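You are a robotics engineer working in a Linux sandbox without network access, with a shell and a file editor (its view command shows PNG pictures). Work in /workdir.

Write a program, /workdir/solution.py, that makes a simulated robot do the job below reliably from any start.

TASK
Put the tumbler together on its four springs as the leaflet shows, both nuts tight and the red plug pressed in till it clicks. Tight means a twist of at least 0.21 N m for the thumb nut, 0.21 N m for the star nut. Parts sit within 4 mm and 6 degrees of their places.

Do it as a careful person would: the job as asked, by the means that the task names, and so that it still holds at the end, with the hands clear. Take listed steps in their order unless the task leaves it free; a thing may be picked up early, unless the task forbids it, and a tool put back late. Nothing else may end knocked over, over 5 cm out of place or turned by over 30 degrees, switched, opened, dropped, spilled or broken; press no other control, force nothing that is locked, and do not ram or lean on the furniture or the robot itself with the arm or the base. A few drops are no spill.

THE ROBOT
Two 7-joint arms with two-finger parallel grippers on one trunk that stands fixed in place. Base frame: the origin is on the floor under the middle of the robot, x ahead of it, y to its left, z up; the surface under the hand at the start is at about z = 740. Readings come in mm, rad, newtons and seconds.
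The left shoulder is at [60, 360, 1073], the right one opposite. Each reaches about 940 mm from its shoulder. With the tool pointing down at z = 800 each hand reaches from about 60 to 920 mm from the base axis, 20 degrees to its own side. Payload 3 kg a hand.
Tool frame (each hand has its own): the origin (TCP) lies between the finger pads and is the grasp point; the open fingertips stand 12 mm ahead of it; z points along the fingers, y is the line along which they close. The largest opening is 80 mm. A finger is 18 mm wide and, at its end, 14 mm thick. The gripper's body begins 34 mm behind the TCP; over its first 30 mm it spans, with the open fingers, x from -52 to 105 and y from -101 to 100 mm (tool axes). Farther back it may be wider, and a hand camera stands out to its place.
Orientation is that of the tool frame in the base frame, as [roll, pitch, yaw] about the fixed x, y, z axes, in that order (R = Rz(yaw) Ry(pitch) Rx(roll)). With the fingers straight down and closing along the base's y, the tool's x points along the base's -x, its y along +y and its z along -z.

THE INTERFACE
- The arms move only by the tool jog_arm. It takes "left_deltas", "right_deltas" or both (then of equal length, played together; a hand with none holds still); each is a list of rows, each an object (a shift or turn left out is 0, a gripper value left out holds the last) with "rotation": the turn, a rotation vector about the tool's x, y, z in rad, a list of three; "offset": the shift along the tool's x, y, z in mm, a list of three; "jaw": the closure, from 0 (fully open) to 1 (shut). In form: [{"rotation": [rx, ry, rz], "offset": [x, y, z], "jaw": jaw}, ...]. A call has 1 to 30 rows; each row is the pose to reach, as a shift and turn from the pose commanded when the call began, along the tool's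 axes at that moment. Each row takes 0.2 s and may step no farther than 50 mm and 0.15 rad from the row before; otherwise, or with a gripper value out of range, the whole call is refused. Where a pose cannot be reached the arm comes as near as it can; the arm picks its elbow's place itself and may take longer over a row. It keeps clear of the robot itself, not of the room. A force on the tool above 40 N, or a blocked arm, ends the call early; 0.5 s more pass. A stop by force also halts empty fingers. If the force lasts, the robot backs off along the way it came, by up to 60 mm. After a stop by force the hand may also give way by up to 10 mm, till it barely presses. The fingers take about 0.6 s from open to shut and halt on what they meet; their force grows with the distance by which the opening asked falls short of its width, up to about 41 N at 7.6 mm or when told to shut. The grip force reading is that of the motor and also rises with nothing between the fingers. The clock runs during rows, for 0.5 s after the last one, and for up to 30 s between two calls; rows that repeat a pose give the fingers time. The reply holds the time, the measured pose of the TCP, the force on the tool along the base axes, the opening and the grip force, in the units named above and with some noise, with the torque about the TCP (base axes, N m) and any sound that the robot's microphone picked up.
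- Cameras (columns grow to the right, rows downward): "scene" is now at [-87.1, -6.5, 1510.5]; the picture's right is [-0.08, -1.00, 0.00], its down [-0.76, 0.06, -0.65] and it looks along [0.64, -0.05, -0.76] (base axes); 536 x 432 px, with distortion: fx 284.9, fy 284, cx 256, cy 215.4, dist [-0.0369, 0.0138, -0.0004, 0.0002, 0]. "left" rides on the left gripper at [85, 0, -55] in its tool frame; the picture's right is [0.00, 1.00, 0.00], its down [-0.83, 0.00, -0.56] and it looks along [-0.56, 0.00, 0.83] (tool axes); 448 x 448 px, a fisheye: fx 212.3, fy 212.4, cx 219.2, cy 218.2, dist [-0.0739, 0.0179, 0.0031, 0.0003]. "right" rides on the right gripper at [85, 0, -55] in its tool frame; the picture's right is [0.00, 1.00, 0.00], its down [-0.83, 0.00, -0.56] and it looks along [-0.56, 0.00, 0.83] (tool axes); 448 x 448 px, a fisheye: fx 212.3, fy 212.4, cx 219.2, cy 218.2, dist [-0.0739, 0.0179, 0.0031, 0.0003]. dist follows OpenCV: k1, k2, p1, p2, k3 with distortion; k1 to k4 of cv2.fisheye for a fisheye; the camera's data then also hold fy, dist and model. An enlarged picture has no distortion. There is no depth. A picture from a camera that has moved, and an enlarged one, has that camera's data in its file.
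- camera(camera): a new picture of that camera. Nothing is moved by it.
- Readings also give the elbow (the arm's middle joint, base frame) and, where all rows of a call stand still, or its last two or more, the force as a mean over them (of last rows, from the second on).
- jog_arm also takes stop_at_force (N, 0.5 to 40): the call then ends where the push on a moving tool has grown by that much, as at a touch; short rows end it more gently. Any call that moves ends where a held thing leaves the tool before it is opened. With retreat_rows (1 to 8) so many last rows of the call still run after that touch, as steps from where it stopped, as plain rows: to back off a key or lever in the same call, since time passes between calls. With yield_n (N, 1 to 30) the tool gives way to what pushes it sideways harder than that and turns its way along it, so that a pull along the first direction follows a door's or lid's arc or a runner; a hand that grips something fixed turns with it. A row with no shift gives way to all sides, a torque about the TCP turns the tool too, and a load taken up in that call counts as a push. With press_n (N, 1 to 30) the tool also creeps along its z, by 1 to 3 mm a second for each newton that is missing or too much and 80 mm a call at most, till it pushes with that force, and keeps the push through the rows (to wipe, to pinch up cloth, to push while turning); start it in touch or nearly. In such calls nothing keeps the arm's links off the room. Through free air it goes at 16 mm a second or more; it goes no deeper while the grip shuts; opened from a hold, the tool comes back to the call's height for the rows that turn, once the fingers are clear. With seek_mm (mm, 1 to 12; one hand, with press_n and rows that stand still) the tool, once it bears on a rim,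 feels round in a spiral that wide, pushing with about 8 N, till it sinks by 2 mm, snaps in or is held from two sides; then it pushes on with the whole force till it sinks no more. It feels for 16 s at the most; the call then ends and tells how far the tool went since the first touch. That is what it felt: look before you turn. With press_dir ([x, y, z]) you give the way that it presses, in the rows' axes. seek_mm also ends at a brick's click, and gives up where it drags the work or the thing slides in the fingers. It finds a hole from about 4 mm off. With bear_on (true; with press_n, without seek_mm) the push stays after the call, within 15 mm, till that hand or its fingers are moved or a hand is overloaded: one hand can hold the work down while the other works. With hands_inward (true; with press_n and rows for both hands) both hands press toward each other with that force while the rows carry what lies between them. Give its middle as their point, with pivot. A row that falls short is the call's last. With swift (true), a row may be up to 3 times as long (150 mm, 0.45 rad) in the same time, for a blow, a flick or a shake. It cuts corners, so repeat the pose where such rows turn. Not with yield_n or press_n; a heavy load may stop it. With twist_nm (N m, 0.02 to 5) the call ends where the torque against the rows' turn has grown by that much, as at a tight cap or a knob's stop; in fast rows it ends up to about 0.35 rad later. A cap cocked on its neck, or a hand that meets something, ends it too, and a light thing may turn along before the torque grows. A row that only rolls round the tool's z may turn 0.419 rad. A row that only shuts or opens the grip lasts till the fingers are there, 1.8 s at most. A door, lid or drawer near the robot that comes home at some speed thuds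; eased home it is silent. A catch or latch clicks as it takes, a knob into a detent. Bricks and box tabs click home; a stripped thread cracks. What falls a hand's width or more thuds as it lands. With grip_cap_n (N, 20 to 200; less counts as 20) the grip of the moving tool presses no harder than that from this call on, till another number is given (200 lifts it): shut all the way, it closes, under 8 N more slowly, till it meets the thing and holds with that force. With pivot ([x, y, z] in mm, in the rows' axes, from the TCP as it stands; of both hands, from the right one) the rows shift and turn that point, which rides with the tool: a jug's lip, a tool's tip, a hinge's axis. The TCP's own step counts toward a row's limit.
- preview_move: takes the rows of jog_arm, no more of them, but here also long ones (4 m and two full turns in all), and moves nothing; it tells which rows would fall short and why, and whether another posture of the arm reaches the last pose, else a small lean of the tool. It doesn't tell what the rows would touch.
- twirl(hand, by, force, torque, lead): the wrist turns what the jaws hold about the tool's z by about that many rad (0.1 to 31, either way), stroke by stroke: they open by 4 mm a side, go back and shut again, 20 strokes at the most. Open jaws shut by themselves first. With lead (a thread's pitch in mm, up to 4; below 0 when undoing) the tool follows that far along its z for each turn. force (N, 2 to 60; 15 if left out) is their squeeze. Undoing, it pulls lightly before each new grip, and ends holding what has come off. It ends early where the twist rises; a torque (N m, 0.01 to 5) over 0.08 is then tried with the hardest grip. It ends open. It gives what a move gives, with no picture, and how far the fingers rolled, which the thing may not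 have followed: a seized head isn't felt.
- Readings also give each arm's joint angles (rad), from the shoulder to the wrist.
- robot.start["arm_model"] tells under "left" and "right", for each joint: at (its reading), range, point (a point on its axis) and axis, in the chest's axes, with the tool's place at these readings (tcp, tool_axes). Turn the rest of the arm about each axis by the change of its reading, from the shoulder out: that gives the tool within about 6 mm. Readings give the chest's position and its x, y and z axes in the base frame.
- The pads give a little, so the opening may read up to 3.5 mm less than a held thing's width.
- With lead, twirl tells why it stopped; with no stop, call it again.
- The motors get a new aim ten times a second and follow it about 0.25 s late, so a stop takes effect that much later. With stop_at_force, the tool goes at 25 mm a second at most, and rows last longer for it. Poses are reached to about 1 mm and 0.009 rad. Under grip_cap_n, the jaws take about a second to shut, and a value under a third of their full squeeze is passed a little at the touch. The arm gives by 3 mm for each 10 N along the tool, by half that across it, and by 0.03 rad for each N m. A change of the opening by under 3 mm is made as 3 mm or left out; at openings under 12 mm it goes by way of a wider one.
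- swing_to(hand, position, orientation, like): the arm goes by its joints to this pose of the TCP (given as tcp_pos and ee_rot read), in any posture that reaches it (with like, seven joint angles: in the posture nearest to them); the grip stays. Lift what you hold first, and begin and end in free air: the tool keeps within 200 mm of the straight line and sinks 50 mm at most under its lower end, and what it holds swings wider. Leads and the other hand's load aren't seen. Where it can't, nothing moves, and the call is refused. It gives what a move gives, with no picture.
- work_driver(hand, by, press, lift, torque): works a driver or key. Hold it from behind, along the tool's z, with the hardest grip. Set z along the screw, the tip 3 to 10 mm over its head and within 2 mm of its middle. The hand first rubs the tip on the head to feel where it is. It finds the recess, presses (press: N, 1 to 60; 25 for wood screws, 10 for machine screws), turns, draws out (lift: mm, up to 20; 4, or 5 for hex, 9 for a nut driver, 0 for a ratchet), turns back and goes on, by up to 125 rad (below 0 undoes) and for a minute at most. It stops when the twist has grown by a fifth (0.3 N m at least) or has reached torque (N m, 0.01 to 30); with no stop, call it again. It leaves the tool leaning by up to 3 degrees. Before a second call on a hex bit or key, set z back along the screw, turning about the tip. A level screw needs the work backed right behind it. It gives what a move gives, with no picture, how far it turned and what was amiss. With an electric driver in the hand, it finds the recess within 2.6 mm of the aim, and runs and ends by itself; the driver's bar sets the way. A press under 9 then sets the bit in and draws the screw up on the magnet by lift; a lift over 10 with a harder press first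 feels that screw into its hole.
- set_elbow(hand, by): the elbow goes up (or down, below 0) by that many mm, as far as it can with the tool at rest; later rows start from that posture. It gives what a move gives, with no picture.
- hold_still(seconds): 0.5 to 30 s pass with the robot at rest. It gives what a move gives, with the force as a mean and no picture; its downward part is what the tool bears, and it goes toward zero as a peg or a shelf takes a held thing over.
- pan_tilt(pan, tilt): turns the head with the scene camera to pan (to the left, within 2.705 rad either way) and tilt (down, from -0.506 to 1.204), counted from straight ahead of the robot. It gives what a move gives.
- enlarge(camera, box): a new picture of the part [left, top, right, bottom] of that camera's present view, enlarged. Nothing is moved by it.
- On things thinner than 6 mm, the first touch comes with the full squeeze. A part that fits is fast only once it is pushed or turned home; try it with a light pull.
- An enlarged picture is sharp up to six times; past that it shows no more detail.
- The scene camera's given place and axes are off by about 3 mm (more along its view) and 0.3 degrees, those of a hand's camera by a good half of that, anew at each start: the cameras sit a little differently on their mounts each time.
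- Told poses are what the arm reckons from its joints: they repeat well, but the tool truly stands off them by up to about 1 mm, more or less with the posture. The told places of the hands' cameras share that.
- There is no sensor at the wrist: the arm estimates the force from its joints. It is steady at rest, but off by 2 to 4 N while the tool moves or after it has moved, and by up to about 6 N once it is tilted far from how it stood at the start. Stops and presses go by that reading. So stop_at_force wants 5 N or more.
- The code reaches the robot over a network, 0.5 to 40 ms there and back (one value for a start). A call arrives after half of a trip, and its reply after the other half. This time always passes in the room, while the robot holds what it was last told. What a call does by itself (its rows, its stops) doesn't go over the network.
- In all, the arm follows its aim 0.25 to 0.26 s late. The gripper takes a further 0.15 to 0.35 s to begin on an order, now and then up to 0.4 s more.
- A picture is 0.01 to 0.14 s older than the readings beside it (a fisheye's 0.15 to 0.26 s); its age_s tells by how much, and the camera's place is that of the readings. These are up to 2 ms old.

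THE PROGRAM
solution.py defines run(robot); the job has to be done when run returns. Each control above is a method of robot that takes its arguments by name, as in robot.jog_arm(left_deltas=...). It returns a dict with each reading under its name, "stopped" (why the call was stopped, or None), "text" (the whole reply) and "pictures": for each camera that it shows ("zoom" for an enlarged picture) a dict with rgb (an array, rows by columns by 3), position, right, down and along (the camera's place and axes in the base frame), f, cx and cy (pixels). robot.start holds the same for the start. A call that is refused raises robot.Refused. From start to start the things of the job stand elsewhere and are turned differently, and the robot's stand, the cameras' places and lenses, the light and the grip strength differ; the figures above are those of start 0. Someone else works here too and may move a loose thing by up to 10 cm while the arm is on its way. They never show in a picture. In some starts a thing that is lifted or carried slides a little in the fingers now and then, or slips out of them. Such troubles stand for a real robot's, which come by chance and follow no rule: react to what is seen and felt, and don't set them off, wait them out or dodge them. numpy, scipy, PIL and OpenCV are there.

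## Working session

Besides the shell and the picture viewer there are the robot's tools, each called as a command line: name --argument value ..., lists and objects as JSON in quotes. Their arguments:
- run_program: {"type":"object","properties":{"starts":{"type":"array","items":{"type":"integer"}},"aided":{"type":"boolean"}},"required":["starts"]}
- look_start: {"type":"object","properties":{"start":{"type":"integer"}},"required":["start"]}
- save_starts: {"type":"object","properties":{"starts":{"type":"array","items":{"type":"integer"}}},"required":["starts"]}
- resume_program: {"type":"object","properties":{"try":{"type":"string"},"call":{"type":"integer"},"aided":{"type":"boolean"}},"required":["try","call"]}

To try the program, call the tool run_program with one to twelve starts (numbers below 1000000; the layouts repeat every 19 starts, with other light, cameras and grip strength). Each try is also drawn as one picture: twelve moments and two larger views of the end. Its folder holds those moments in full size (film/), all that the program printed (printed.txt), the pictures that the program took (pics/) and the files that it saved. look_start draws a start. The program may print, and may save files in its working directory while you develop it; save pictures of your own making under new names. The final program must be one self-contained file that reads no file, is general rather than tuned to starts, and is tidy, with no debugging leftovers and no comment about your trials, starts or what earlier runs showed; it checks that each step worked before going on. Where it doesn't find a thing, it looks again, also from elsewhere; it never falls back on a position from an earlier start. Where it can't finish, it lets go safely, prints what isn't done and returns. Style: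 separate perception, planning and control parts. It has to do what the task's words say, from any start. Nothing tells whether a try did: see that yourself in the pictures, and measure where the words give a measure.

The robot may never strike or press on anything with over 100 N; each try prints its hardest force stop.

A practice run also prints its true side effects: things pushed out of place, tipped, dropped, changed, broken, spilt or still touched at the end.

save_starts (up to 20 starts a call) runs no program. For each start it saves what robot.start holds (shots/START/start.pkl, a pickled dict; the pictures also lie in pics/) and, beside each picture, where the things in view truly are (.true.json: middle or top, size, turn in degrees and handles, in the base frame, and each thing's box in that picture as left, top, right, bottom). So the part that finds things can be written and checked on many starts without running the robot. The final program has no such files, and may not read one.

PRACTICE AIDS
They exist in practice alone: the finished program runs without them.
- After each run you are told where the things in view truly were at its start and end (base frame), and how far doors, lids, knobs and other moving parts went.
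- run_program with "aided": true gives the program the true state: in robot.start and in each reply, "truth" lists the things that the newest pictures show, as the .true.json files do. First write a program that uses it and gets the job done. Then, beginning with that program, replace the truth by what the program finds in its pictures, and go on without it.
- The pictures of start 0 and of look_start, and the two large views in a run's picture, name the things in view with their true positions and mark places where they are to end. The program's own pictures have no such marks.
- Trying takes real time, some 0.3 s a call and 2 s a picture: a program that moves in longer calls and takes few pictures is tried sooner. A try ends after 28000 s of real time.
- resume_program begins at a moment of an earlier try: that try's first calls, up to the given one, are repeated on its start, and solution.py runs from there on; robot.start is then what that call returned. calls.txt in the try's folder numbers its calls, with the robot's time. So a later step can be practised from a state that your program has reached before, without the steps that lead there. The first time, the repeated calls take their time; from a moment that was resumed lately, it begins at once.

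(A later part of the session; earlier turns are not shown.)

```bash
cd /workdir; cat src/b_perception.py
```

```text
# ---------------------------------------------------------------------------------------------
# Perception
# ---------------------------------------------------------------------------------------------

CELL = 2.0
GRID = np.stack(np.meshgrid(np.arange(220, 1060, CELL), np.arange(-660, 660, CELL), indexing="ij"), -1)
LOW, TALLEST = 35.0, 270.0
TINT_SPREAD = np.array([0.25, 0.45, 0.8])
WORST_MISMATCH = 2.2


def cells_of(points):
    index = np.round((points[..., :2] - GRID[0, 0]) / CELL).astype(int)
    return tuple(np.clip(index[..., k], 0, GRID.shape[k] - 1) for k in (0, 1))


def distances_from(centre):
    return np.hypot(GRID[..., 0] - centre[0], GRID[..., 1] - centre[1])


def sample(image, pixels, order=1):
    return ndimage.map_coordinates(image, [pixels[..., 1], pixels[..., 0]], order=order)


@dataclass
class Mount:
    """Where a camera sits in its hand's frame. The rows of axes are right, down and along."""
    origin: np.ndarray
    axes: np.ndarray

    def adjusted(self, change):
        return Mount(self.origin + change[:3], self.axes @ Rotation.from_rotvec(change[3:]).as_matrix().T)


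class View:
    """A picture, with the pose of the hand whose camera took it."""

    def __init__(self, picture, hand, mount):
        self.picture, self.hand, self.mount = picture, hand, mount
        self.origin = place(hand, mount.origin)
        self.axes = mount.axes @ axes_of(hand).T
        self._gradients = {}
        self._tints = None

    def project(self, points):
        lens = self.picture
        x, y, z = np.moveaxis((np.asarray(points, float) - self.origin) @ self.axes.T, -1, 0)
        if lens.get("model") == "fisheye":
            off_axis = np.hypot(x, y) + 1e-9
            angle = np.arctan2(off_axis, z)
            gain = angle * np.polyval([*lens["dist"][::-1], 1], angle ** 2) / off_axis
        else:
            gain = 1 / np.maximum(z, 1e-3)
        return np.stack([lens["f"] * gain * x + lens["cx"], lens.get("fy", lens["f"]) * gain * y + lens["cy"]], -1)

    def scale(self, point):
        """Pixels per mm at this point."""
        return float(np.linalg.norm(self.project(point + self.axes[0]) - self.project(point)))

    def slant(self, point):
        """The angle between the vertical and the line of sight to this point."""
        return float(np.arctan2(apart(self.origin, point), self.origin[2] - point[2]))

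    @property
    def tints(self):
        """Log red/green, green/blue and green: a change of light only shifts these."""
        if self._tints is None:
            logs = np.log(cv2.GaussianBlur(self.picture["rgb"].astype(np.float32), (0, 0), 0.7) + 4)
            self._tints = np.dstack([logs[..., 0] - logs[..., 1], logs[..., 1] - logs[..., 2], logs[..., 1]])
        return self._tints

    def tints_at(self, points):
        """The tints of those of the points that lie in the picture."""
        pixels = np.round(self.project(points)).astype(int).reshape(-1, 2)
        pixels = pixels[((pixels >= 0) & (pixels < self.tints.shape[1::-1])).all(1)]
        return self.tints[pixels[:, 1], pixels[:, 0]]

    def support(self, points, tangents, blur):
        """How plainly, from 0 to 1, the picture has an edge along the tangent at each point."""
        blur = round(max(blur, 0.8), 1)
        if blur not in self._gradients:
            image = self.picture["rgb"].astype(np.float32)
            image = cv2.GaussianBlur(image / image.mean(), (0, 0), blur) * 1.25 * blur
            gx, gy = cv2.Sobel(image, -1, 1, 0, ksize=1), cv2.Sobel(image, -1, 0, 1, ksize=1)
            self._gradients[blur] = (gx * gx - gy * gy).mean(2), 2 * (gx * gy).mean(2)
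        pixels = self.project(points)
        tx, ty = np.moveaxis(self.project(points + 0.01 * tangents) - pixels, -1, 0)
        straight, diagonal = (sample(image, pixels) for image in self._gradients[blur])
        energy = (straight * (ty * ty - tx * tx) - 2 * diagonal * tx * ty) / (tx * tx + ty * ty + 1e-18)
        contrast = np.sqrt(np.maximum(energy, 0))
        return contrast / (contrast + 0.12)


def trace(edges, pose, eye):
    """The points and tangents of a part's edges at this pose, as they show from the eye."""
    axes = axes_of(pose)
    traced = [edge((eye - pose[:3]) @ axes) for edge in edges]
    points, tangents = (np.vstack(arrays) @ axes.T for arrays in zip(*traced))
    return points + pose[:3], tangents


def best_on_grid(views, edges, centre, offsets, blur):
    """The pose, among the centre plus all combinations of offsets, that the views support best."""
    shifts = np.array(list(itertools.product(*offsets[:3])))
    best = centre, -1.0
    for turn in itertools.product(*offsets[3:]):
        pose = centre + np.r_[0, 0, 0, turn]
        scores = np.zeros(len(shifts))
        for view in views:
            points, tangents = trace(edges, pose, view.origin)
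            scores += view.support(points + shifts[:, None], tangents, blur * view.scale(centre[:3])).mean(1)
        if scores.max() / len(views) > best[1]:
            best = pose + np.r_[shifts[scores.argmax()], 0, 0, 0], float(scores.max() / len(views))
    return best


def fit(views, edges, guess, span, coarse=0.8, fine=0.25):
    """Searches within span of the guess for the pose at which the edges show. Gives pose and score.

    coarse and fine are the blur, in mm, of the first search and of the last refinement.
    """
    lever = np.linalg.norm(trace(edges, pose_at(), np.full(3, 200.0))[0], axis=1).mean()
    unit = np.r_[np.ones(3), np.full(3, 1 / lever)]
    counts = np.ceil(span / (1.2 * coarse * unit)).astype(int)
    pose, score = best_on_grid(views, edges, guess,
                               [np.linspace(-s, s, 2 * n + 1) for s, n in zip(span, counts)], coarse)
    for blur, step in ((coarse, coarse / 2), (2 * fine, fine), (fine, fine / 2), (fine, fine / 6)):
        offsets = [np.array([0, -step, step]) * u if s else [0.0] for s, u in zip(span, unit)]
        for _ in range(8):
            previous = pose
            pose, score = best_on_grid(views, edges, pose, offsets, min(blur, coarse))
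            if np.allclose(pose, previous) or (np.abs(pose - guess) > 1.2 * span + 1e-9).any():
                break
    return pose, score


def locate(views, part, guess, reach, coarse=0.8):
    """Finds an upright part at the guess's height. A part that is not round may have any turn."""
    if part.radius > 40:
        guess = fit(views, part.edges[:1], guess, pose_at(reach, reach), max(coarse, reach / 15))[0]
        reach = 3.0
    return fit(views, part.edges, guess, pose_at(reach, reach, yaw=part.period / 2), coarse)


def judge_stance(views, part, guess):
    """Tells how a small part lies: the stance that explains the most edges, with its pose and score."""
    def evidence(choice):
        model, pose, _ = choice
        supports = [view.support(*trace(model.edges, pose, view.origin), 0.3 * view.scale(pose[:3])) for view in views]
        return np.sum(np.concatenate(supports) - 0.2) * (1.0 if model.tilt else 1.15)

    def candidate(model):
        rough = fit(views, model.edges, guess, pose_at(12, 12, yaw=model.period / 2), 1.2, 0.6)[0]
        return model, *fit(views, model.edges, rough, pose_at(6, 6, yaw=min(model.period, 0.15)), 0.5, 0.3)

    return max(map(candidate, STANCES[part]), key=evidence)


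def circle(centre, radius, count=32):
    return ring(radius, 0, count=count)(None)[0] + centre[:3]


def tint_error(view, part, pose, table_tint):
    """How far the colour at this pose is from the part's; up to about 1 for the part itself."""
    seen = view.tints_at(circle(raised(pose, part.face[1]), part.face[0]))
    if len(seen) < 8:
        return np.inf
    return float(np.linalg.norm((np.median(seen, 0) - table_tint - part.tint) / TINT_SPREAD))


def table_tint(view, table):
    """The table's colour: the commonest one in front of the robot."""
    spots = GRID[60:280:3, 180:480:3].reshape(-1, 2)
    seen = view.tints_at(np.c_[spots, np.full(len(spots), table)])
    tint = np.median(seen, 0)
    return np.median(seen[np.abs(seen - tint)[:, :2].max(1) < 0.15], 0)


def bare_table(view, tint):
    """The pixels that show nothing but the table."""
    hue = tint[:2] / np.linalg.norm(tint[:2])
    strength = view.tints[..., :2] @ hue / np.linalg.norm(tint[:2])
    stray = view.tints[..., :2] @ [hue[1], -hue[0]]
    shade = view.tints[..., 2] - tint[2]
    mask = (strength > 0.55) & (strength < 1.6) & (np.abs(stray) < 0.11) & (shade > -1.1) & (shade < 0.4)
    labels, _ = ndimage.label(ndimage.binary_erosion(mask, np.ones((3, 3))))
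    return (np.bincount(labels.ravel()) > 600)[labels] & (labels > 0)


def carve(views, tints, table):
    """The height above the table up to which each cell may be taken: no view sees the table through it."""
    masks = [bare_table(view, tint).astype(np.uint8) for view, tint in zip(views, tints)]
    heights = np.zeros(GRID.shape[:2], np.float32)
    taken = np.ones(GRID.shape[:2], bool)
    for z in np.arange(5, TALLEST, 10):
        points = np.c_[GRID[taken], np.full(taken.sum(), table + z)]
        taken[taken] = ~np.any([sample(mask, view.project(points), 0) for view, mask in zip(views, masks)], 0)
        heights[taken] = z + 10
    return trimmed(heights)


def trimmed(heights):
    """Carving leaves a peak over every wide thing. Those in front are taken down; a leaflet behind leans back."""
    rows, beyond = np.arange(len(heights))[:, None], 2 * len(heights)
    before = CELL * (rows - np.maximum.accumulate(np.where(heights > 0, -beyond, rows), 0))
    behind = CELL * (np.minimum.accumulate(np.where(heights > 0, beyond, rows)[::-1], 0)[::-1] - rows)
    wide, in_front = before + behind > 170, GRID[..., 0] + behind < 780
    peak = 1.5 * CELL * ndimage.distance_transform_edt(heights > 0)
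    slope = np.minimum(1.95 * before, TALLEST)
    return np.select([ndimage.maximum_filter(wide & in_front, 9), wide & (before < 150), wide],
                     [np.minimum(heights, LOW), slope, heights],
                     np.clip(heights - peak, np.minimum(heights, LOW), None)).astype(np.float32)


def footprints(heights):
    """The middle and the radius of every round spot that stands on the table."""
    inside = ndimage.distance_transform_edt(ndimage.binary_fill_holes(heights > 0) & ~wide_gaps(heights)) * CELL
    smooth = ndimage.gaussian_filter(inside, 1.0)
    peaks = (smooth == ndimage.maximum_filter(smooth, 11)) & (inside > 3.5) & (inside < 95)
    return list(zip(GRID[peaks], inside[peaks]))


def wide_gaps(heights):
    labels, _ = ndimage.label(heights == 0)
    return (np.bincount(labels.ravel()) > 150)[labels] & (labels > 0)


def mismatch(views, tints, part, pose, radius, upset):
    """How badly a footprint of this radius suits the part, and the part's pose there.

    An upset part may lie in any way, and is then known by its colour alone.
    """
    size_error = abs(radius - part.radius) / (4 + 0.12 * part.radius)
    if size_error > 2.5:
        return np.inf, pose
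    steepest = sorted(zip(views, tints), key=lambda sight: sight[0].slant(pose))[:3]

    def colour_error(model, at):
        return np.median([tint_error(view, model, at, tint) for view, tint in steepest])

    choices = [(0.7 + 1.6 * colour_error(model, pose), pose) for model in STANCES.get(part, [])[1:] if upset]
    if colour_error(part, pose) < 2.5:
        pose, score = locate([view for view, _ in steepest], part, pose, 4 + 0.1 * part.radius, coarse=1.5)
        choices.append((colour_error(part, pose) + 0.3 * size_error + 4 * (0.6 - score), pose))
    return min(choices, key=lambda choice: choice[0], default=(np.inf, pose))


@dataclass
class Hints:
    """What earlier looks and mishaps tell about where the parts are."""
    fixtures: np.ndarray = field(default_factory=lambda: np.zeros(GRID.shape[:2], bool))   # cells with other things
    doubted: list = field(default_factory=list)     # things that did not stand a closer look
    upset: set = field(default_factory=set)         # parts that may have fallen over


def share_out(views, tints, spots, wanted, hints):
    """Shares the footprints out among the wanted (part, height of its foot); None where none suits.

    Fixtures and doubted things are taken only for want of better ones.
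    """
    if not spots:
        return [None] * len(wanted)
    old = [hints.fixtures[cells_of(centre)] for centre, _ in spots]
    suits = {(part, z): [mismatch(views, tints, part, pose_at(*centre, z), radius, part in hints.upset and not known)
                         for (centre, radius), known in zip(spots, old)] for part, z in set(wanted)}
    costs = np.array([[min(cost, WORST_MISMATCH) for cost, _ in suits[kind]] for kind in wanted])
    for unlikely in [np.tile(old, (len(wanted), 1))] + [
            np.outer([part is thing.part.kind for part, _ in wanted], [apart(thing.pose, at) < 15 for at, _ in spots])
            for thing in hints.doubted]:
        costs[unlikely] += 0.7 * (WORST_MISMATCH - costs[unlikely])
    found = [None] * len(wanted)
    for k, spot in zip(*optimize.linear_sum_assignment(costs)):
        if costs[k, spot] < WORST_MISMATCH:
            found[k] = Thing(wanted[k][0], suits[wanted[k]][spot][1])
    return found


def identify(views, tints, heights, wanted, hints):
    """Finds the wanted parts. One that touches another thing has a footprint only once that thing's is taken away."""
    found = share_out(views, tints, footprints(heights), wanted, hints)
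    rest, missing = np.where(hints.fixtures, 0, heights), []
    for k, thing in enumerate(found):
        if thing is None or hints.fixtures[cells_of(thing.pose)]:
            missing.append(k)
        else:
            rest[distances_from(thing.pose) < thing.part.radius + 2 * CELL] = 0
    if missing and hints.upset:
        for k, thing in zip(missing, share_out(views, tints, footprints(rest), [wanted[k] for k in missing], hints)):
            found[k] = thing or found[k]
    return found


def erase(heights, thing):
    """Takes a known part's own trace out of the carved heights."""
    distance = distances_from(thing.pose)
    labels, _ = ndimage.label(heights > 0)
    own = np.isin(labels, labels[distance < thing.part.radius]) & (labels > 0)
    alone = own.any() and distance[own].max() < thing.part.radius + 35
    heights[own if alone else distance < thing.part.radius + 8] = 0


def filler_side(views, tints, base):
    """The base's yaw, counted toward the side on which the lid's filler hole belongs.

    The pegs leave four choices, and the label on the wall tells them apart.
    """
    yellowness = []
    for yaw in base[5] + np.arange(4) * np.pi / 2:
        seen = []
        for view, tint in zip(views, tints):
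            for angle in yaw + LABEL_TURN + np.linspace(-0.4, 0.4, 9):
                point = np.r_[base[:2] + BASE.radius * heading(angle), base[2] + LABEL_Z]
                sight = (view.origin - point) / np.linalg.norm(view.origin - point)
                if sight[:2] @ heading(angle) > 0.15:
                    seen += [colour[1] - tint[1] for colour in view.tints_at(point)]
        yellowness.append(np.percentile(seen, 75) if seen else 0.1)
    return nearest_angle(base[5] + np.argmin(yellowness) * np.pi / 2, 0.0)


def calibrate(views, base):
    """The camera's true mount and the base's pose, from views of the pegs at several turns of the hand."""
    sightings = []
    for view in views:
        near = fit([view], BASE.edges[1:], base, pose_at(8, 8, yaw=0.06))[0]
        near = fit([view], BASE.edges[1:], near, pose_at(2, 2, 4, yaw=0.01))[0]
        for at in PEGS:
            peg, score = fit([view], PEG.edges, compose(near, pose_at(*at)), pose_at(0.8, 0.8), 0.5)
            if score > 0.3:
                sightings.append((view, at, view.project(raised(peg, PEG_TOP)[:3]), view.scale(peg[:3])))
    if len(sightings) < 2 * len(views):
        return None

    def solved(change):
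        return views[0].mount.adjusted(change[:6]), base + pose_at(*change[6:8], yaw=change[8])

    def errors(change):
        mount, pose = solved(change)
        misses = [(View(view.picture, view.hand, mount).project(place(pose, [*at, PEG_TOP])) - pixel) / scale
                  for view, at, pixel, scale in sightings]
        return np.r_[np.ravel(misses) / 0.2, change[:3] / 3, change[3:6] / 0.004]

    return solved(optimize.least_squares(errors, np.zeros(9), loss="soft_l1", x_scale="jac").x)
```

```bash
cd /workdir; cat src/c_planning.py
```

```text
# ---------------------------------------------------------------------------------------------
# Planning
# ---------------------------------------------------------------------------------------------

UP = np.array([0.0, 0.0, 1.0])
SIDES = {"left": 1, "right": -1}
SHOULDERS = {side: np.array([60.0, 360.0 * sign, 1073.0]) for side, sign in SIDES.items()}
FULL_STRETCH = 714.0             # from the shoulder to the middle of the wrist
WRIST_RANGE = (-3.648, 2.077)    # of the last joint
WIDEST_OPENING = 80.0
SWIVEL = 0.2                     # how far the elbow may be from the top of its circle in tight places
MARGINS = (0, 2, 4, 8, 14, 24)
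YAWS = np.radians(np.arange(-300, 300, 5.0))
# Ways to take a part: the hand's roll and pitch, and how far the TCP stands ahead of, beside and above its
# usual place. Where it stands beside, the jaws open wider and one of them sweeps the part in.
UPRIGHT = ((0.0, 0.0, 0.0, 0.0, 0.0),)
PITCHES = np.radians([0, -8, 8, -16, 16, -22, 24, -28, 32, 40])
LEANING = tuple(itertools.product(np.radians([0, -5, 5]), PITCHES, (0.0, -5.0, 5.0), (0.0,), (0.0,)))
SWEEPING = tuple(itertools.product((0.0,), PITCHES, (0.0, -5.0, 5.0), (-12.0, 12.0, -22.0, 22.0), (0.0,)))
BY_THE_TOP = tuple(way[:4] + (7.0,) for way in LEANING)
STEEPEST = np.radians([-28, 48])     # the pitches at which the hand can still work on the table
RIGHTING = tuple((0.0, pitch, 0.0, 0.0, 0.0) for pitch in np.linspace(*STEEPEST, 20))
TOPPLE = np.radians(19)              # a part that is put down with less lean settles on its foot


def wrist_of(side, poses):
    up = axes_of(poses)[..., 2]
    flange = poses[..., :3] + 207 * up
    return flange + 88 * unit(square_to(up, SHOULDERS[side] - flange))


def stretch(side, poses):
    return np.linalg.norm(wrist_of(side, poses) - SHOULDERS[side], axis=-1)


def bearing(side, poses):
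    return np.arctan2(poses[..., 1] - SHOULDERS[side][1], poses[..., 0] - SHOULDERS[side][0])


def yaw_with(side, pose, wrist_angle):
    """The hand's yaw at this place and angle of the last joint."""
    return bearing(side, pose) + SIDES[side] * wrist_angle


def wrist_allows(side, poses):
    angle = SIDES[side] * (poses[..., 5] - bearing(side, poses))
    slack = 0.2 + np.abs(poses[..., 3:5]).sum(-1)
    return (angle > WRIST_RANGE[0] + slack) & (angle < WRIST_RANGE[1] - slack)


def elbow_up(side, pose, joints):
    """Roughly the joint angles that hold the hand at this pose with the whole arm in one upright plane."""
    toward = bearing(side, pose)
    return [-SIDES[side] * toward, joints[1] * np.cos(joints[2]), 0.0, joints[3], 0.0, abs(joints[5]),
            SIDES[side] * (pose[5] - toward)]


def within_reach(side, pose):
    """The pose, drawn toward the shoulder as far as the arm's length demands."""
    pose = pose.copy()
    for _ in range(3):
        pose[:2] -= max(0.0, stretch(side, pose) - FULL_STRETCH) * heading(bearing(side, pose))
    return pose


def box_shell(low, high, step=9.0):
    """Points on the sides and the bottom of a box."""
    points = np.array(list(itertools.product(*(np.linspace(a, b, int(np.ceil((b - a) / step)) + 1)
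                                               for a, b in zip(low, high)))))
    return points[np.isclose(points, low).any(1) | np.isclose(points, high)[:, :2].any(1)]


HAND_BODY = np.vstack([box_shell((-21, -101, 34), (21, 101, 60)), box_shell((-26, -101, 60), (26, 101, 105)),
                       box_shell((28, -19, 43), (52, 19, 80)), box_shell((-35, 20, 105), (35, 92, 150)),
                       box_shell((-100, -14, 48), (-72, 14, 83)), box_shell((-111, -14, 60), (-26, 14, 72)),
                       *(ring(46, z, count=28)(None)[0] for z in range(105, 240, 12))])


def hand_points(opening, load=None):
    """The hand's hull in its own frame, with that of the part that it holds."""
    inner = opening / 2
    finger = np.vstack([box_shell((-9, inner, -12), (9, inner + 14, 5), 5),
                        box_shell((-11, inner, 5), (11, inner + 24, 34), 6)])
    hull = [HAND_BODY, finger, finger * [1, -1, 1]]
    if load is not None:
        hull += [place(load.pose, circle(pose_at(), share * load.part.radius)) for share in (0.1, 0.55, 1.0)]
    return np.vstack(hull)


def forearm_shell():
    """The wrist and forearm, which bulges inward, as points toward the elbow, along the sixth axis and down."""
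    rim = np.array([38, 53, 60])
    along, across = np.array(list(itertools.product([*-rim, *range(-19, 240, 19)],
                                                    [*-rim, *range(-19, 100, 18), *(70 + rim)]))).T
    depths = 60 ** 2 - np.minimum(along, 0) ** 2 - (across - np.clip(across, 0, 70)) ** 2
    return np.c_[along, across, np.sqrt(np.maximum(depths, 0))][depths > -1500]


FOREARM = forearm_shell()


def forearm_line(side, wrist, swivel):
    """The forearm's direction toward the elbow, with the elbow swung by swivel from the top of its circle."""
    home, length = unit(SHOULDERS[side] - wrist), np.linalg.norm(SHOULDERS[side] - wrist, axis=-1, keepdims=True)
    rise = unit(square_to(home, UP))
    slope = np.arccos(np.minimum((393 ** 2 + length ** 2 - 327 ** 2) / (2 * 393 * length), 1)) + 0.21
    return home * np.cos(slope) + (rise * np.cos(swivel) + np.cross(home, rise) * np.sin(swivel)) * np.sin(slope)


def wrist_bend(side, poses):
    """How far the hand is bent against the forearm. Below 0 the wrist has to flip over."""
    wrist = wrist_of(side, poses)
    outward = unit(square_to(forearm_line(side, wrist, 0.0), wrist - SHOULDERS[side]))
    return np.sum(axes_of(poses)[..., 2] * outward, -1)


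def forearm_points(side, poses, swivel):
    up = axes_of(poses)[..., 2]
    wrist = wrist_of(side, poses)
    for _ in range(2):
        along = forearm_line(side, wrist, swivel)
        back = unit(square_to(up, along))
        back *= np.sign(np.sum(back * (SHOULDERS[side] - wrist), -1, keepdims=True))
        wrist = poses[:, :3] + 207 * up + 88 * back
    across = SIDES[side] * np.cross(up, back)
    down = unit(np.cross(along, across))
    return wrist[:, None] + FOREARM @ np.stack([along, across, down * -np.sign(down[:, 2:])], 1)


def swivel_of(side, pose, elbow):
    home = unit(SHOULDERS[side] - wrist_of(side, pose))
    rise, out = unit(square_to(home, UP)), elbow - SHOULDERS[side]
    return float(np.arctan2(out @ np.cross(home, rise), out @ rise))


class Relief:
    """The tops of everything that a hand must stay clear of."""

    def __init__(self, table, clutter, things):
        self.table = table
        clutter = ndimage.minimum_filter(clutter, 3)     # carving makes everything a cell too wide
        self.tops = np.where(clutter > 0, table + clutter, 0).astype(np.float32)
        for thing in things:
            distance = distances_from(thing.pose)
            for radius, top in thing.part.bulk:
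                np.maximum(self.tops, thing.pose[2] + top, out=self.tops, where=distance <= radius + CELL / 2)
        self.grown = {margin: min(margin, 16) + cv2.dilate(
            self.tops, cv2.getStructuringElement(cv2.MORPH_ELLIPSE, (int(2 * margin / CELL) + 1,) * 2))
            for margin in MARGINS}

    def headroom(self, points, margin):
        return (points[..., 2] - self.grown[margin][cells_of(points)]).min(-1)

    def arm_room(self, side, poses, margin, swivels=(-SWIVEL, SWIVEL)):
        return np.min([self.headroom(forearm_points(side, poses, swivel), margin) for swivel in swivels], 0)

    def lift_needed(self, side, poses, hull):
        """How far each pose has to be raised for the hand and the arm to be well clear."""
        points = hull @ np.swapaxes(axes_of(poses), 1, 2) + poses[:, None, :3]
        room = np.minimum(self.headroom(points, MARGINS[-1]), self.arm_room(side, poses, MARGINS[-1]))
        return np.maximum(0, -np.minimum(room, points[..., 2].min(-1) - self.table - 20))

    def tightness(self, side, poses, hull):
        """From 1 for a pose with room to spare to infinity for one that collides, there or on the way down."""
        points = hull @ np.swapaxes(axes_of(poses), 1, 2) + poses[:, None, :3]
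        free = (points[:, :len(HAND_BODY), 2].min(-1) > self.table + 6) & (self.headroom(points, 0) >= 0)
        free[free] = self.arm_room(side, poses[free], 8) >= 0
        tightness = np.full(len(poses), np.inf)
        for margin in MARGINS[:-1]:
            free[free] = self.headroom(points[free], margin) >= 0
            tightness[free] = 15 / (margin + 1)
        return tightness


class World:
    """What is known of the table: the loose parts, the tumbler so far and the height of all else."""

    def __init__(self, table):
        self.table = table
        self.clutter = np.full(GRID.shape[:2], TALLEST, np.float32)
        self.hints = Hints()
        self.loose = []
        self.base = None
        self.done = 0            # the number of steps

    def on_base(self, thing):
        return Thing(thing.part, compose(self.base, thing.pose))

    def cover(self):
        """The uppermost of the wide parts, in the base's frame."""
        return [thing for thing in (Thing(BASE, pose_at()), *STEPS[:self.done]) if thing.part.radius > 40][-1]

    def relief(self, without=(), stage=0):
        """The table as it is, or as it will be after more steps."""
        stage = max(stage, self.done)
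        things = [thing for thing in self.loose if thing not in without and TURN_OF[thing.part.kind] >= stage]
        if self.base is not None:
            pegs = [Thing(PEG, pose_at(*at)) for at in PEGS]
            things += [self.on_base(thing) for thing in [Thing(BASE, pose_at()), *pegs, *STEPS[:stage]]]
        return Relief(self.table, self.clutter, things)


def opening_for(part):
    return part.grip_width + (14 if part.grip_width > 10 else 20)


def cruise_height(relief, side, start, goal, hull):
    """The lowest height at which the hand can go straight from above the start to above the goal."""
    z = max(start[2], goal[2])
    count = 2 + int(max(apart(start, goal) / 15, np.abs(goal - start)[3:].max() / 0.12))
    return z + relief.lift_needed(side, np.linspace(at_height(start, z), at_height(goal, z), count), hull).max()


def plan_view(relief, side, now, target, distance, hull, mount):
    """A pose from which the hand's camera looks down on the target, as steeply as can be."""
    poses, costs = [], []
    for short in (0, 30, 70, 120):
        eye = target[:3] + np.r_[-short * heading(bearing(side, target)), distance]
        poses += [np.r_[eye - place(pose_at(yaw=yaw), mount.origin), 0, 0, yaw] for yaw in YAWS[::2]]
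        costs += [short / 8] * len(YAWS[::2])
    poses = np.array(poses)
    lifts = relief.lift_needed(side, poses, hull)
    poses[:, 2] += lifts
    costs += lifts / 25 + 0.4 * np.abs(poses[:, 5] - now[5]) + np.maximum(0, stretch(side, poses) - 680) / 25
    costs[~wrist_allows(side, poses) | (stretch(side, poses) > FULL_STRETCH - 4)] = np.inf
    if np.isinf(costs.min()):
        raise Failure(f"the {side} hand cannot get a view of a part")
    return poses[costs.argmin()]


def plan_side_views(relief, side, now, target, hull):
    """Two poses above the target, a quarter turn apart, from which the camera sees it aslant."""
    poses = np.array([within_reach(side, pose_at(*target[:2], target[2] + 90, yaw=yaw)) for yaw in YAWS[::2]])
    poses[:, 2] += relief.lift_needed(side, poses, hull)
    costs = np.where(wrist_allows(side, poses), poses[:, 2] / 25 + 0.4 * np.abs(poses[:, 5] - now[5]), np.inf)
    first = np.argmin(costs[:-9] + costs[9:])
    return poses[[first, first + 9]]


@dataclass
class Grasp:
    cost: float = np.inf
    side: str = None
    pose: np.ndarray = None
    opening: float = 0.0
    thing: Thing = None      # as the hand treats it


def treatments(thing):
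    """A part that lies aslant is taken across its axis; one that lies flat also by its ends, or as if reversed."""
    if not thing.part.aslant:
        return [thing]
    kind = thing.part.kind
    across = replace(thing.part, grip_width=kind.grip_width, endwise=False)
    choices = [Thing(across, thing.pose + pose_at(yaw=turn)) for turn in np.arange(0, 6, across.period)]
    if np.isclose(across.tilt, np.pi / 2):
        shift = kind.height / 2 + across.upright.pose[0]
        choices.append(Thing(replace(across, grip_width=kind.height, endwise=True,
                                     upright=Thing(kind, across.upright.pose - pose_at(x=shift))),
                             compose(thing.pose, pose_at(x=shift))))
    return choices


def fingertip_depth(part, roll, pitch):
    return 12 * np.cos(pitch) + 9 * abs(np.sin(pitch)) + (opening_for(part) / 2 + 10) * abs(np.sin(roll)) + 1.2


def grasp_poses(thing, way):
    """The poses of the hand, one for every yaw, that take the thing in this way; none if a finger would miss."""
    part, (roll, pitch, ahead, aside, above), centre, yaws = thing.part, way, thing.pose[:2], YAWS
    z = max(part.grip_z + above, fingertip_depth(part, roll, pitch))
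    bite = z - 12 / np.cos(pitch) + ahead * np.tan(pitch) + part.grip_width / 2 * abs(np.sin(roll))
    if part.aslant:
        centre = centre + (0 if part.endwise else 4 * np.sin(part.tilt)) * heading(thing.pose[5])
        yaws = (thing.pose[5] + np.pi * (np.arange(-3, 3) + part.endwise / 2) + [[0], [-0.2], [0.2]]).ravel()
    return np.array([pose_at(*(centre + ahead * heading(yaw) + (aside + rim) * heading(yaw + np.pi / 2)),
                             thing.pose[2] + z, roll, pitch, yaw)
                     for yaw in yaws if bite < part.wall - 2.5
                     for rim in {part.grip_aside, -part.grip_aside}]).reshape(-1, 6)


def righting_pitch(part, pitch, turn):
    """The pitch at which the hand stands a part up that it took with this pitch and turn, and the lean that is left."""
    needed = pitch - part.tilt * np.sign(np.cos(turn))
    return np.clip(needed, *STEEPEST), np.abs(needed - np.clip(needed, *STEEPEST))


def stood_up(load, hand):
    """A load that was taken lying aslant, as the upright part that is put down; unchanged if it would fall back."""
    part, turn = load.part.kind, np.pi * np.round(load.pose[5] / np.pi)
    pitch, lean = righting_pitch(load.part, hand[4], turn)
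    if lean > TOPPLE or load.part.endwise:
        return load
    foot, table = place(load.pose, load.part.upright.pose[:3]), pose_at(pitch=-pitch)
    up = axes_of(table)[:, 2]
    table[:3] = foot - up * max(part.profile[0][0] * np.sin(lean), fingertip_depth(part, 0.0, pitch) + foot @ up)
    return Thing(part, table)


def detour(thing, way, poses):
    """The cost of grasps that do not right a fallen part, so that it has to be taken once more."""
    part, turn = thing.part, poses[:, 5] - thing.pose[5]
    if not part.aslant:
        return 4.0 if part.tilt and any(way) else 0.0
    lean = righting_pitch(part, way[1], turn)[1]
    return np.where((lean > TOPPLE) | part.endwise, 8, 4 * lean - 2 * abs(way[1])) + 4 * np.abs(np.sin(2 * turn))


def plan_grasp(relief, loose, ways, yaws, goal=None):
    """The best grasp with one of the hands; yaws tells for each of these how it is turned now.

    With a goal, the wrist must also be able to turn the part to it.
    """
    best = Grasp()
    for thing, way, side in itertools.product(treatments(loose), ways, yaws):
        opening = min(opening_for(thing.part) + 2 * abs(way[3]), WIDEST_OPENING)
        poses = grasp_poses(thing, way)
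        if not len(poses):
            continue
        length = stretch(side, poses)
        costs = (np.abs(way) @ [12, 2, 0.2, 0.1, 0.3] + length / 300 + np.maximum(0, length - 690) / 10
                 + 0.1 * np.abs(poses[:, 5] - yaws[side]) + 30 * np.maximum(0, -wrist_bend(side, poses))
                 + detour(thing, way, poses))
        usable = wrist_allows(side, poses) & (length < FULL_STRETCH) & (costs + 1 < best.cost)
        if goal is not None:
            landings = poses + (goal - thing.pose)
            landings[:, 5] = nearest_angle(landings[:, 5], yaw_with(side, goal, np.mean(WRIST_RANGE)))
            usable &= wrist_allows(side, landings - pose_at(yaw=0.1)) & wrist_allows(side, landings + pose_at(yaw=0.1))
        if usable.any() and opening / 2 - abs(way[3]) > thing.part.grip_width / 2 + 2.5:
            costs = costs[usable] + relief.tightness(side, poses[usable], hand_points(opening))
            if costs.min() < best.cost:
                best = Grasp(costs.min(), side, poses[usable][costs.argmin()], opening, thing)
    return best


def ways_for(part):
    """A sweeping finger would topple a tall part."""
    if part.aslant:
        return RIGHTING + LEANING
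    return LEANING + (SWEEPING if part.height < 20 else BY_THE_TOP if part is SPRING else ())


def hand_poses(load, target):
    """The poses of the hand that bring its load to the target, in all the turns that fit there."""
    period = load.part.period if load.part is LID else np.pi / 2 if load.part is PLATE else np.radians(10)
    turns = period * np.arange(-np.ceil(9 / period), np.ceil(9 / period) + 1)
    return np.array([compose(target + pose_at(yaw=turn), invert(load.pose)) for turn in turns])


def plan_mounting(side, now, load, target, across=None):
    """The hand's pose with its load at the target. With across, the jaws close across that direction."""
    poses = hand_poses(load, target)
    costs = 0.3 * np.abs(poses[:, 5] - now[5]) + np.maximum(0, stretch(side, poses) - 620) / 30
    if across is not None:
        costs += 10 * np.abs(np.sin(poses[:, 5] - across))
    costs[~wrist_allows(side, poses) | (stretch(side, poses) > FULL_STRETCH)] = np.inf
    if np.isinf(costs.min()):
        raise Mishap(f"the {side} hand cannot turn the {load.part.name} to its place")
    return poses[costs.argmin()]


def plan_parking(world, side, now, load, fitters):
    """The hand's pose for putting its load on a free spot, where one of the fitters can take it as it should."""
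    part = load.part
    relief, later = world.relief(), world.relief(stage=TURN_OF[part.kind])
    room = CELL * ndimage.distance_transform_edt(relief.tops == 0)[::10, ::10]
    spots = GRID[::10, ::10][(room > part.radius + 35) & (GRID[::10, ::10, 0] > 360)]
    hull, ways = hand_points(opening_for(part), load), RIGHTING if part.aslant else UPRIGHT
    for spot in sorted(spots, key=lambda spot: apart(spot, now) + 0.5 * apart(spot, world.base)):
        target = pose_at(*spot, world.table)
        takers = {fitter: 0.0 for fitter in fitters if stretch(fitter, raised(target, 20)) < 670}
        if not takers or apart(spot, world.base) < 150 + part.radius:
            continue
        poses = hand_poses(load, target)
        poses = poses[wrist_allows(side, poses) & (stretch(side, poses) < 690) & (wrist_bend(side, poses) > 0)]
        poses = sorted(poses[relief.tightness(side, poses, hull) < 2], key=lambda pose: abs(pose[5] - now[5]))
        for pose in poses[::3] if part.aslant else poses[:1]:
            if plan_grasp(later, Thing(part, compose(pose, load.pose)), ways, takers).cost < 4.5:
                return pose
    return None
```

```bash
cd /workdir; cat src/d_control.py; cat dev/build.py
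```

```text
# ---------------------------------------------------------------------------------------------
# Control
# ---------------------------------------------------------------------------------------------

TOOL_AXES = np.diag([-1.0, 1.0, -1.0])    # of the robot's tool frame, in the hand's frame
LEVERS = np.array([1, 1, 1, 120, 120, 120])
HOVER = 100.0                             # above a grasp
SWING_HEIGHT = 350.0                      # above the table, for moves that do not keep to a straight line


def eased(demand):
    """Shares of a move, one a row, that start and end softly; demand is its length in full rows."""
    for count in itertools.count(1):
        speeds = np.minimum(np.minimum(np.arange(count), np.arange(count)[::-1]) + 1, 3)
        if speeds.max() / speeds.sum() * demand <= 1:
            return np.cumsum(speeds) / speeds.sum()


class Arm:
    """One arm, with its gripper and its camera."""

    def __init__(self, robot, side):
        self.robot, self.side, self.readings = robot, side, robot.start
        self.aim = self.pose
        self.lens = robot.start["pictures"][side]
        axes = axes_of(self.aim)
        self.mount = Mount((np.array(self.lens["position"]) - self.aim[:3]) @ axes,
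                           np.array([self.lens[name] for name in ("right", "down", "along")]) @ axes)
        self.table_tint = None
        self.inspected = None    # the loose part that it last looked down on, and from where
        self.load = None         # the part in the jaws, with its pose in the hand's frame
        self.taken_at = None     # the hand's pose when it took its load

    def read(self, name):
        return np.array(self.readings[f"{self.side}_{name}"], float)

    @property
    def pose(self):
        axes = Rotation.from_euler("xyz", self.read("ee_rot")).as_matrix() @ TOOL_AXES
        pose = np.r_[self.read("tcp_pos"), Rotation.from_matrix(axes).as_euler("xyz")]
        pose[5] = nearest_angle(pose[5], yaw_with(self.side, pose, self.read("joint angles")[6]))
        return pose

    @property
    def gap(self):
        return float(self.read("finger_gap"))

    def holds(self, part):
        return -4.5 < self.gap - part.grip_width < 2.5

    @property
    def hull(self):
        return hand_points(self.gap, self.load)

    def jog(self, rows, **options):
        self.readings = self.robot.jog_arm(**{f"{self.side}_deltas": rows}, **options)

    def follow(self, path, **options):
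        """Goes through the poses, one a row. Tells whether it was stopped."""
        axes = axes_of(self.aim) @ TOOL_AXES
        self.jog([{"offset": ((pose - self.aim)[:3] @ axes).tolist(),
                   "rotation": Rotation.from_matrix(axes.T @ axes_of(pose) @ TOOL_AXES).as_rotvec().tolist()}
                  for pose in path], **options)
        stopped = bool(self.readings["stopped"])
        self.aim = path[-1]
        if stopped or "out of reach" in self.readings["text"]:
            self.resume()
        if self.load is not None and ("left the tool" in str(self.readings["stopped"])
                                      or self.gap < 0.5 * self.load.part.grip_width):
            lost, self.load = self.load, None
            raise Mishap(f"the {lost.part.name} slipped out of the fingers", lost.part.kind)
        return stopped

    def resume(self):
        """After a move that the robot ended by itself, the aim is the measured pose where they truly differ."""
        self.aim = np.where(np.abs(self.pose - self.aim) < [1.2, 1.2, 0, 0.012, 0.012, 0.012], self.aim, self.pose)

    def move(self, goal, step=45.0, **options):
        """Goes straight to the goal by at most step a row. Tells whether it was stopped."""
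        def demand(end):
            return max(np.linalg.norm((end - self.aim)[:3]) / step, np.linalg.norm((end - self.aim)[3:]) / 0.13)

        calls = int(np.ceil(max(demand(goal) / 27, np.linalg.norm((goal - self.aim)[3:]) / 2.9, 1)))
        for end in np.linspace(self.aim, goal, 1 + calls)[1:]:
            path = [within_reach(self.side, self.aim + share * (end - self.aim)) for share in eased(demand(end))]
            if self.follow(path[:30], **options):
                return True
        return False

    def go(self, goal):
        """Moves through free air and checks that it arrived."""
        if np.abs((goal - self.aim) * LEVERS).max() < 0.2:
            return
        for limit in (1.5, 1.5, 5.0):
            if self.move(goal, 45.0 if self.load is None else 35.0):
                raise Mishap(f"the {self.side} hand met something: {self.readings['stopped']}")
            miss = self.pose - self.aim
            if np.abs(miss * LEVERS).max() < limit and np.abs((within_reach(self.side, goal) - self.aim) * LEVERS).max() < 1:
                return
            self.aim = self.aim + 0.7 * miss
        raise Mishap(f"the {self.side} hand cannot get where it should")

    def travel(self, relief, goal):
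        """Goes up, across and down to the goal, with room for the forearm to sink on to the work below it."""
        if abs(self.read("joint angles")[2]) > (0.9 if self.load is None else 2.0):
            self.straighten(relief.table)
        z = cruise_height(relief, self.side, self.aim, goal, self.hull)
        self.go(at_height(self.aim, z))
        self.go(at_height(goal, z))
        swivel = swivel_of(self.side, self.pose, self.read("elbow"))
        if abs(swivel) > SWIVEL and relief.arm_room(self.side, raised(goal, -HOVER)[None], 14, [swivel]) < 0:
            self.straighten(relief.table)
        self.go(goal)

    def straighten(self, table):
        """Brings the elbow back on top. Left alone it drifts round till the shoulder is at its stop."""
        self.move(at_height(self.aim, max(self.aim[2], table + SWING_HEIGHT)))
        self.swing(self.aim, elbow_up(self.side, self.aim, self.read("joint angles")))

    def swing(self, goal, like):
        turn = Rotation.from_matrix(axes_of(goal) @ TOOL_AXES).as_euler("xyz")
        try:
            self.readings = self.robot.swing_to(hand=self.side, position=goal[:3].tolist(), orientation=turn.tolist(),
                                                like=like)
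            self.aim = goal
        except self.robot.Refused:
            self.readings = self.robot.set_elbow(hand=self.side, by=200)
        self.resume()

    def settle(self, goal):
        """Comes down to the goal, always the same way, till the load or TCP stands right above its place."""
        point = np.zeros(3) if self.load is None else self.load.pose[:3]
        aim = goal.copy()
        for _ in range(3):
            self.go(aim + pose_at(-2, -2, 10))
            self.follow([aim + pose_at(-1, -1, 5), aim, aim])
            miss = (place(self.pose, point) - place(goal, point))[:2]
            if np.linalg.norm(miss) < 0.4:
                break
            aim = aim - 0.6 * pose_at(*miss)

    def lower(self, z, step=2.5, force=6.0):
        """Feels its way down to z and gives the height reached. A second try sorts out a false touch."""
        goal = at_height(self.aim, z)
        for _ in range(3):
            before = self.pose[2]
            if not self.move(goal, step, stop_at_force=force) or self.pose[2] < z + 2.5 or before - self.pose[2] < 1:
                break
        return self.pose[2]

    def open(self, gap):
        self.load = None
        self.jog([{"jaw": float(np.clip(1 - gap / WIDEST_OPENING, 0, 1))}])

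    def squeeze(self, force):
        self.jog([{"jaw": 1.0}], grip_cap_n=force)

    def twirl(self, by, torque):
        """Turns the nut between the jaws. Gives the turn and whether the twist ended it."""
        self.readings = self.robot.twirl(hand=self.side, by=by, force=15, torque=torque)
        self.resume()
        return abs(self.readings.get("fingers rolled", 0.0)), bool(self.readings["stopped"])

    def rest(self):
        self.readings = self.robot.hold_still(seconds=0.5)

    def look_round(self):
        self.rest()
        return View(self.robot.camera(camera=self.side)["pictures"][self.side], self.pose, self.mount)

    def look_at(self, centre, radius):
        """An enlarged view of what lies within the radius of this point."""
        self.rest()
        whole = View(self.lens, self.pose, self.mount)
        middle = np.array([self.lens["cx"], self.lens["cy"]])
        pixel = whole.project(centre[:3])
        half = np.clip(radius * whole.scale(centre[:3]), 38, 125)
        while np.linalg.norm(np.abs(pixel - middle) + half) > 205:
            pixel = middle + 0.95 * (pixel - middle)
        box = np.round(np.r_[pixel - half, pixel + half]).astype(int).tolist()
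        return View(self.robot.enlarge(camera=self.side, box=box)["pictures"]["zoom"], self.pose, self.mount)


import glob,sys
src=''.join(open(f).read() for f in sorted(glob.glob('/workdir/src/*.py')))
open('/workdir/dev/sol.py','w').write(src)
if len(sys.argv)>1:
    extra='' if sys.argv[1]=='final' else ''.join('\n\n'+open(f'/workdir/dev/{n}.py').read() for n in sys.argv[1:])
    open('/workdir/solution.py','w').write(src.rstrip('\n')+'\n'+extra)
```

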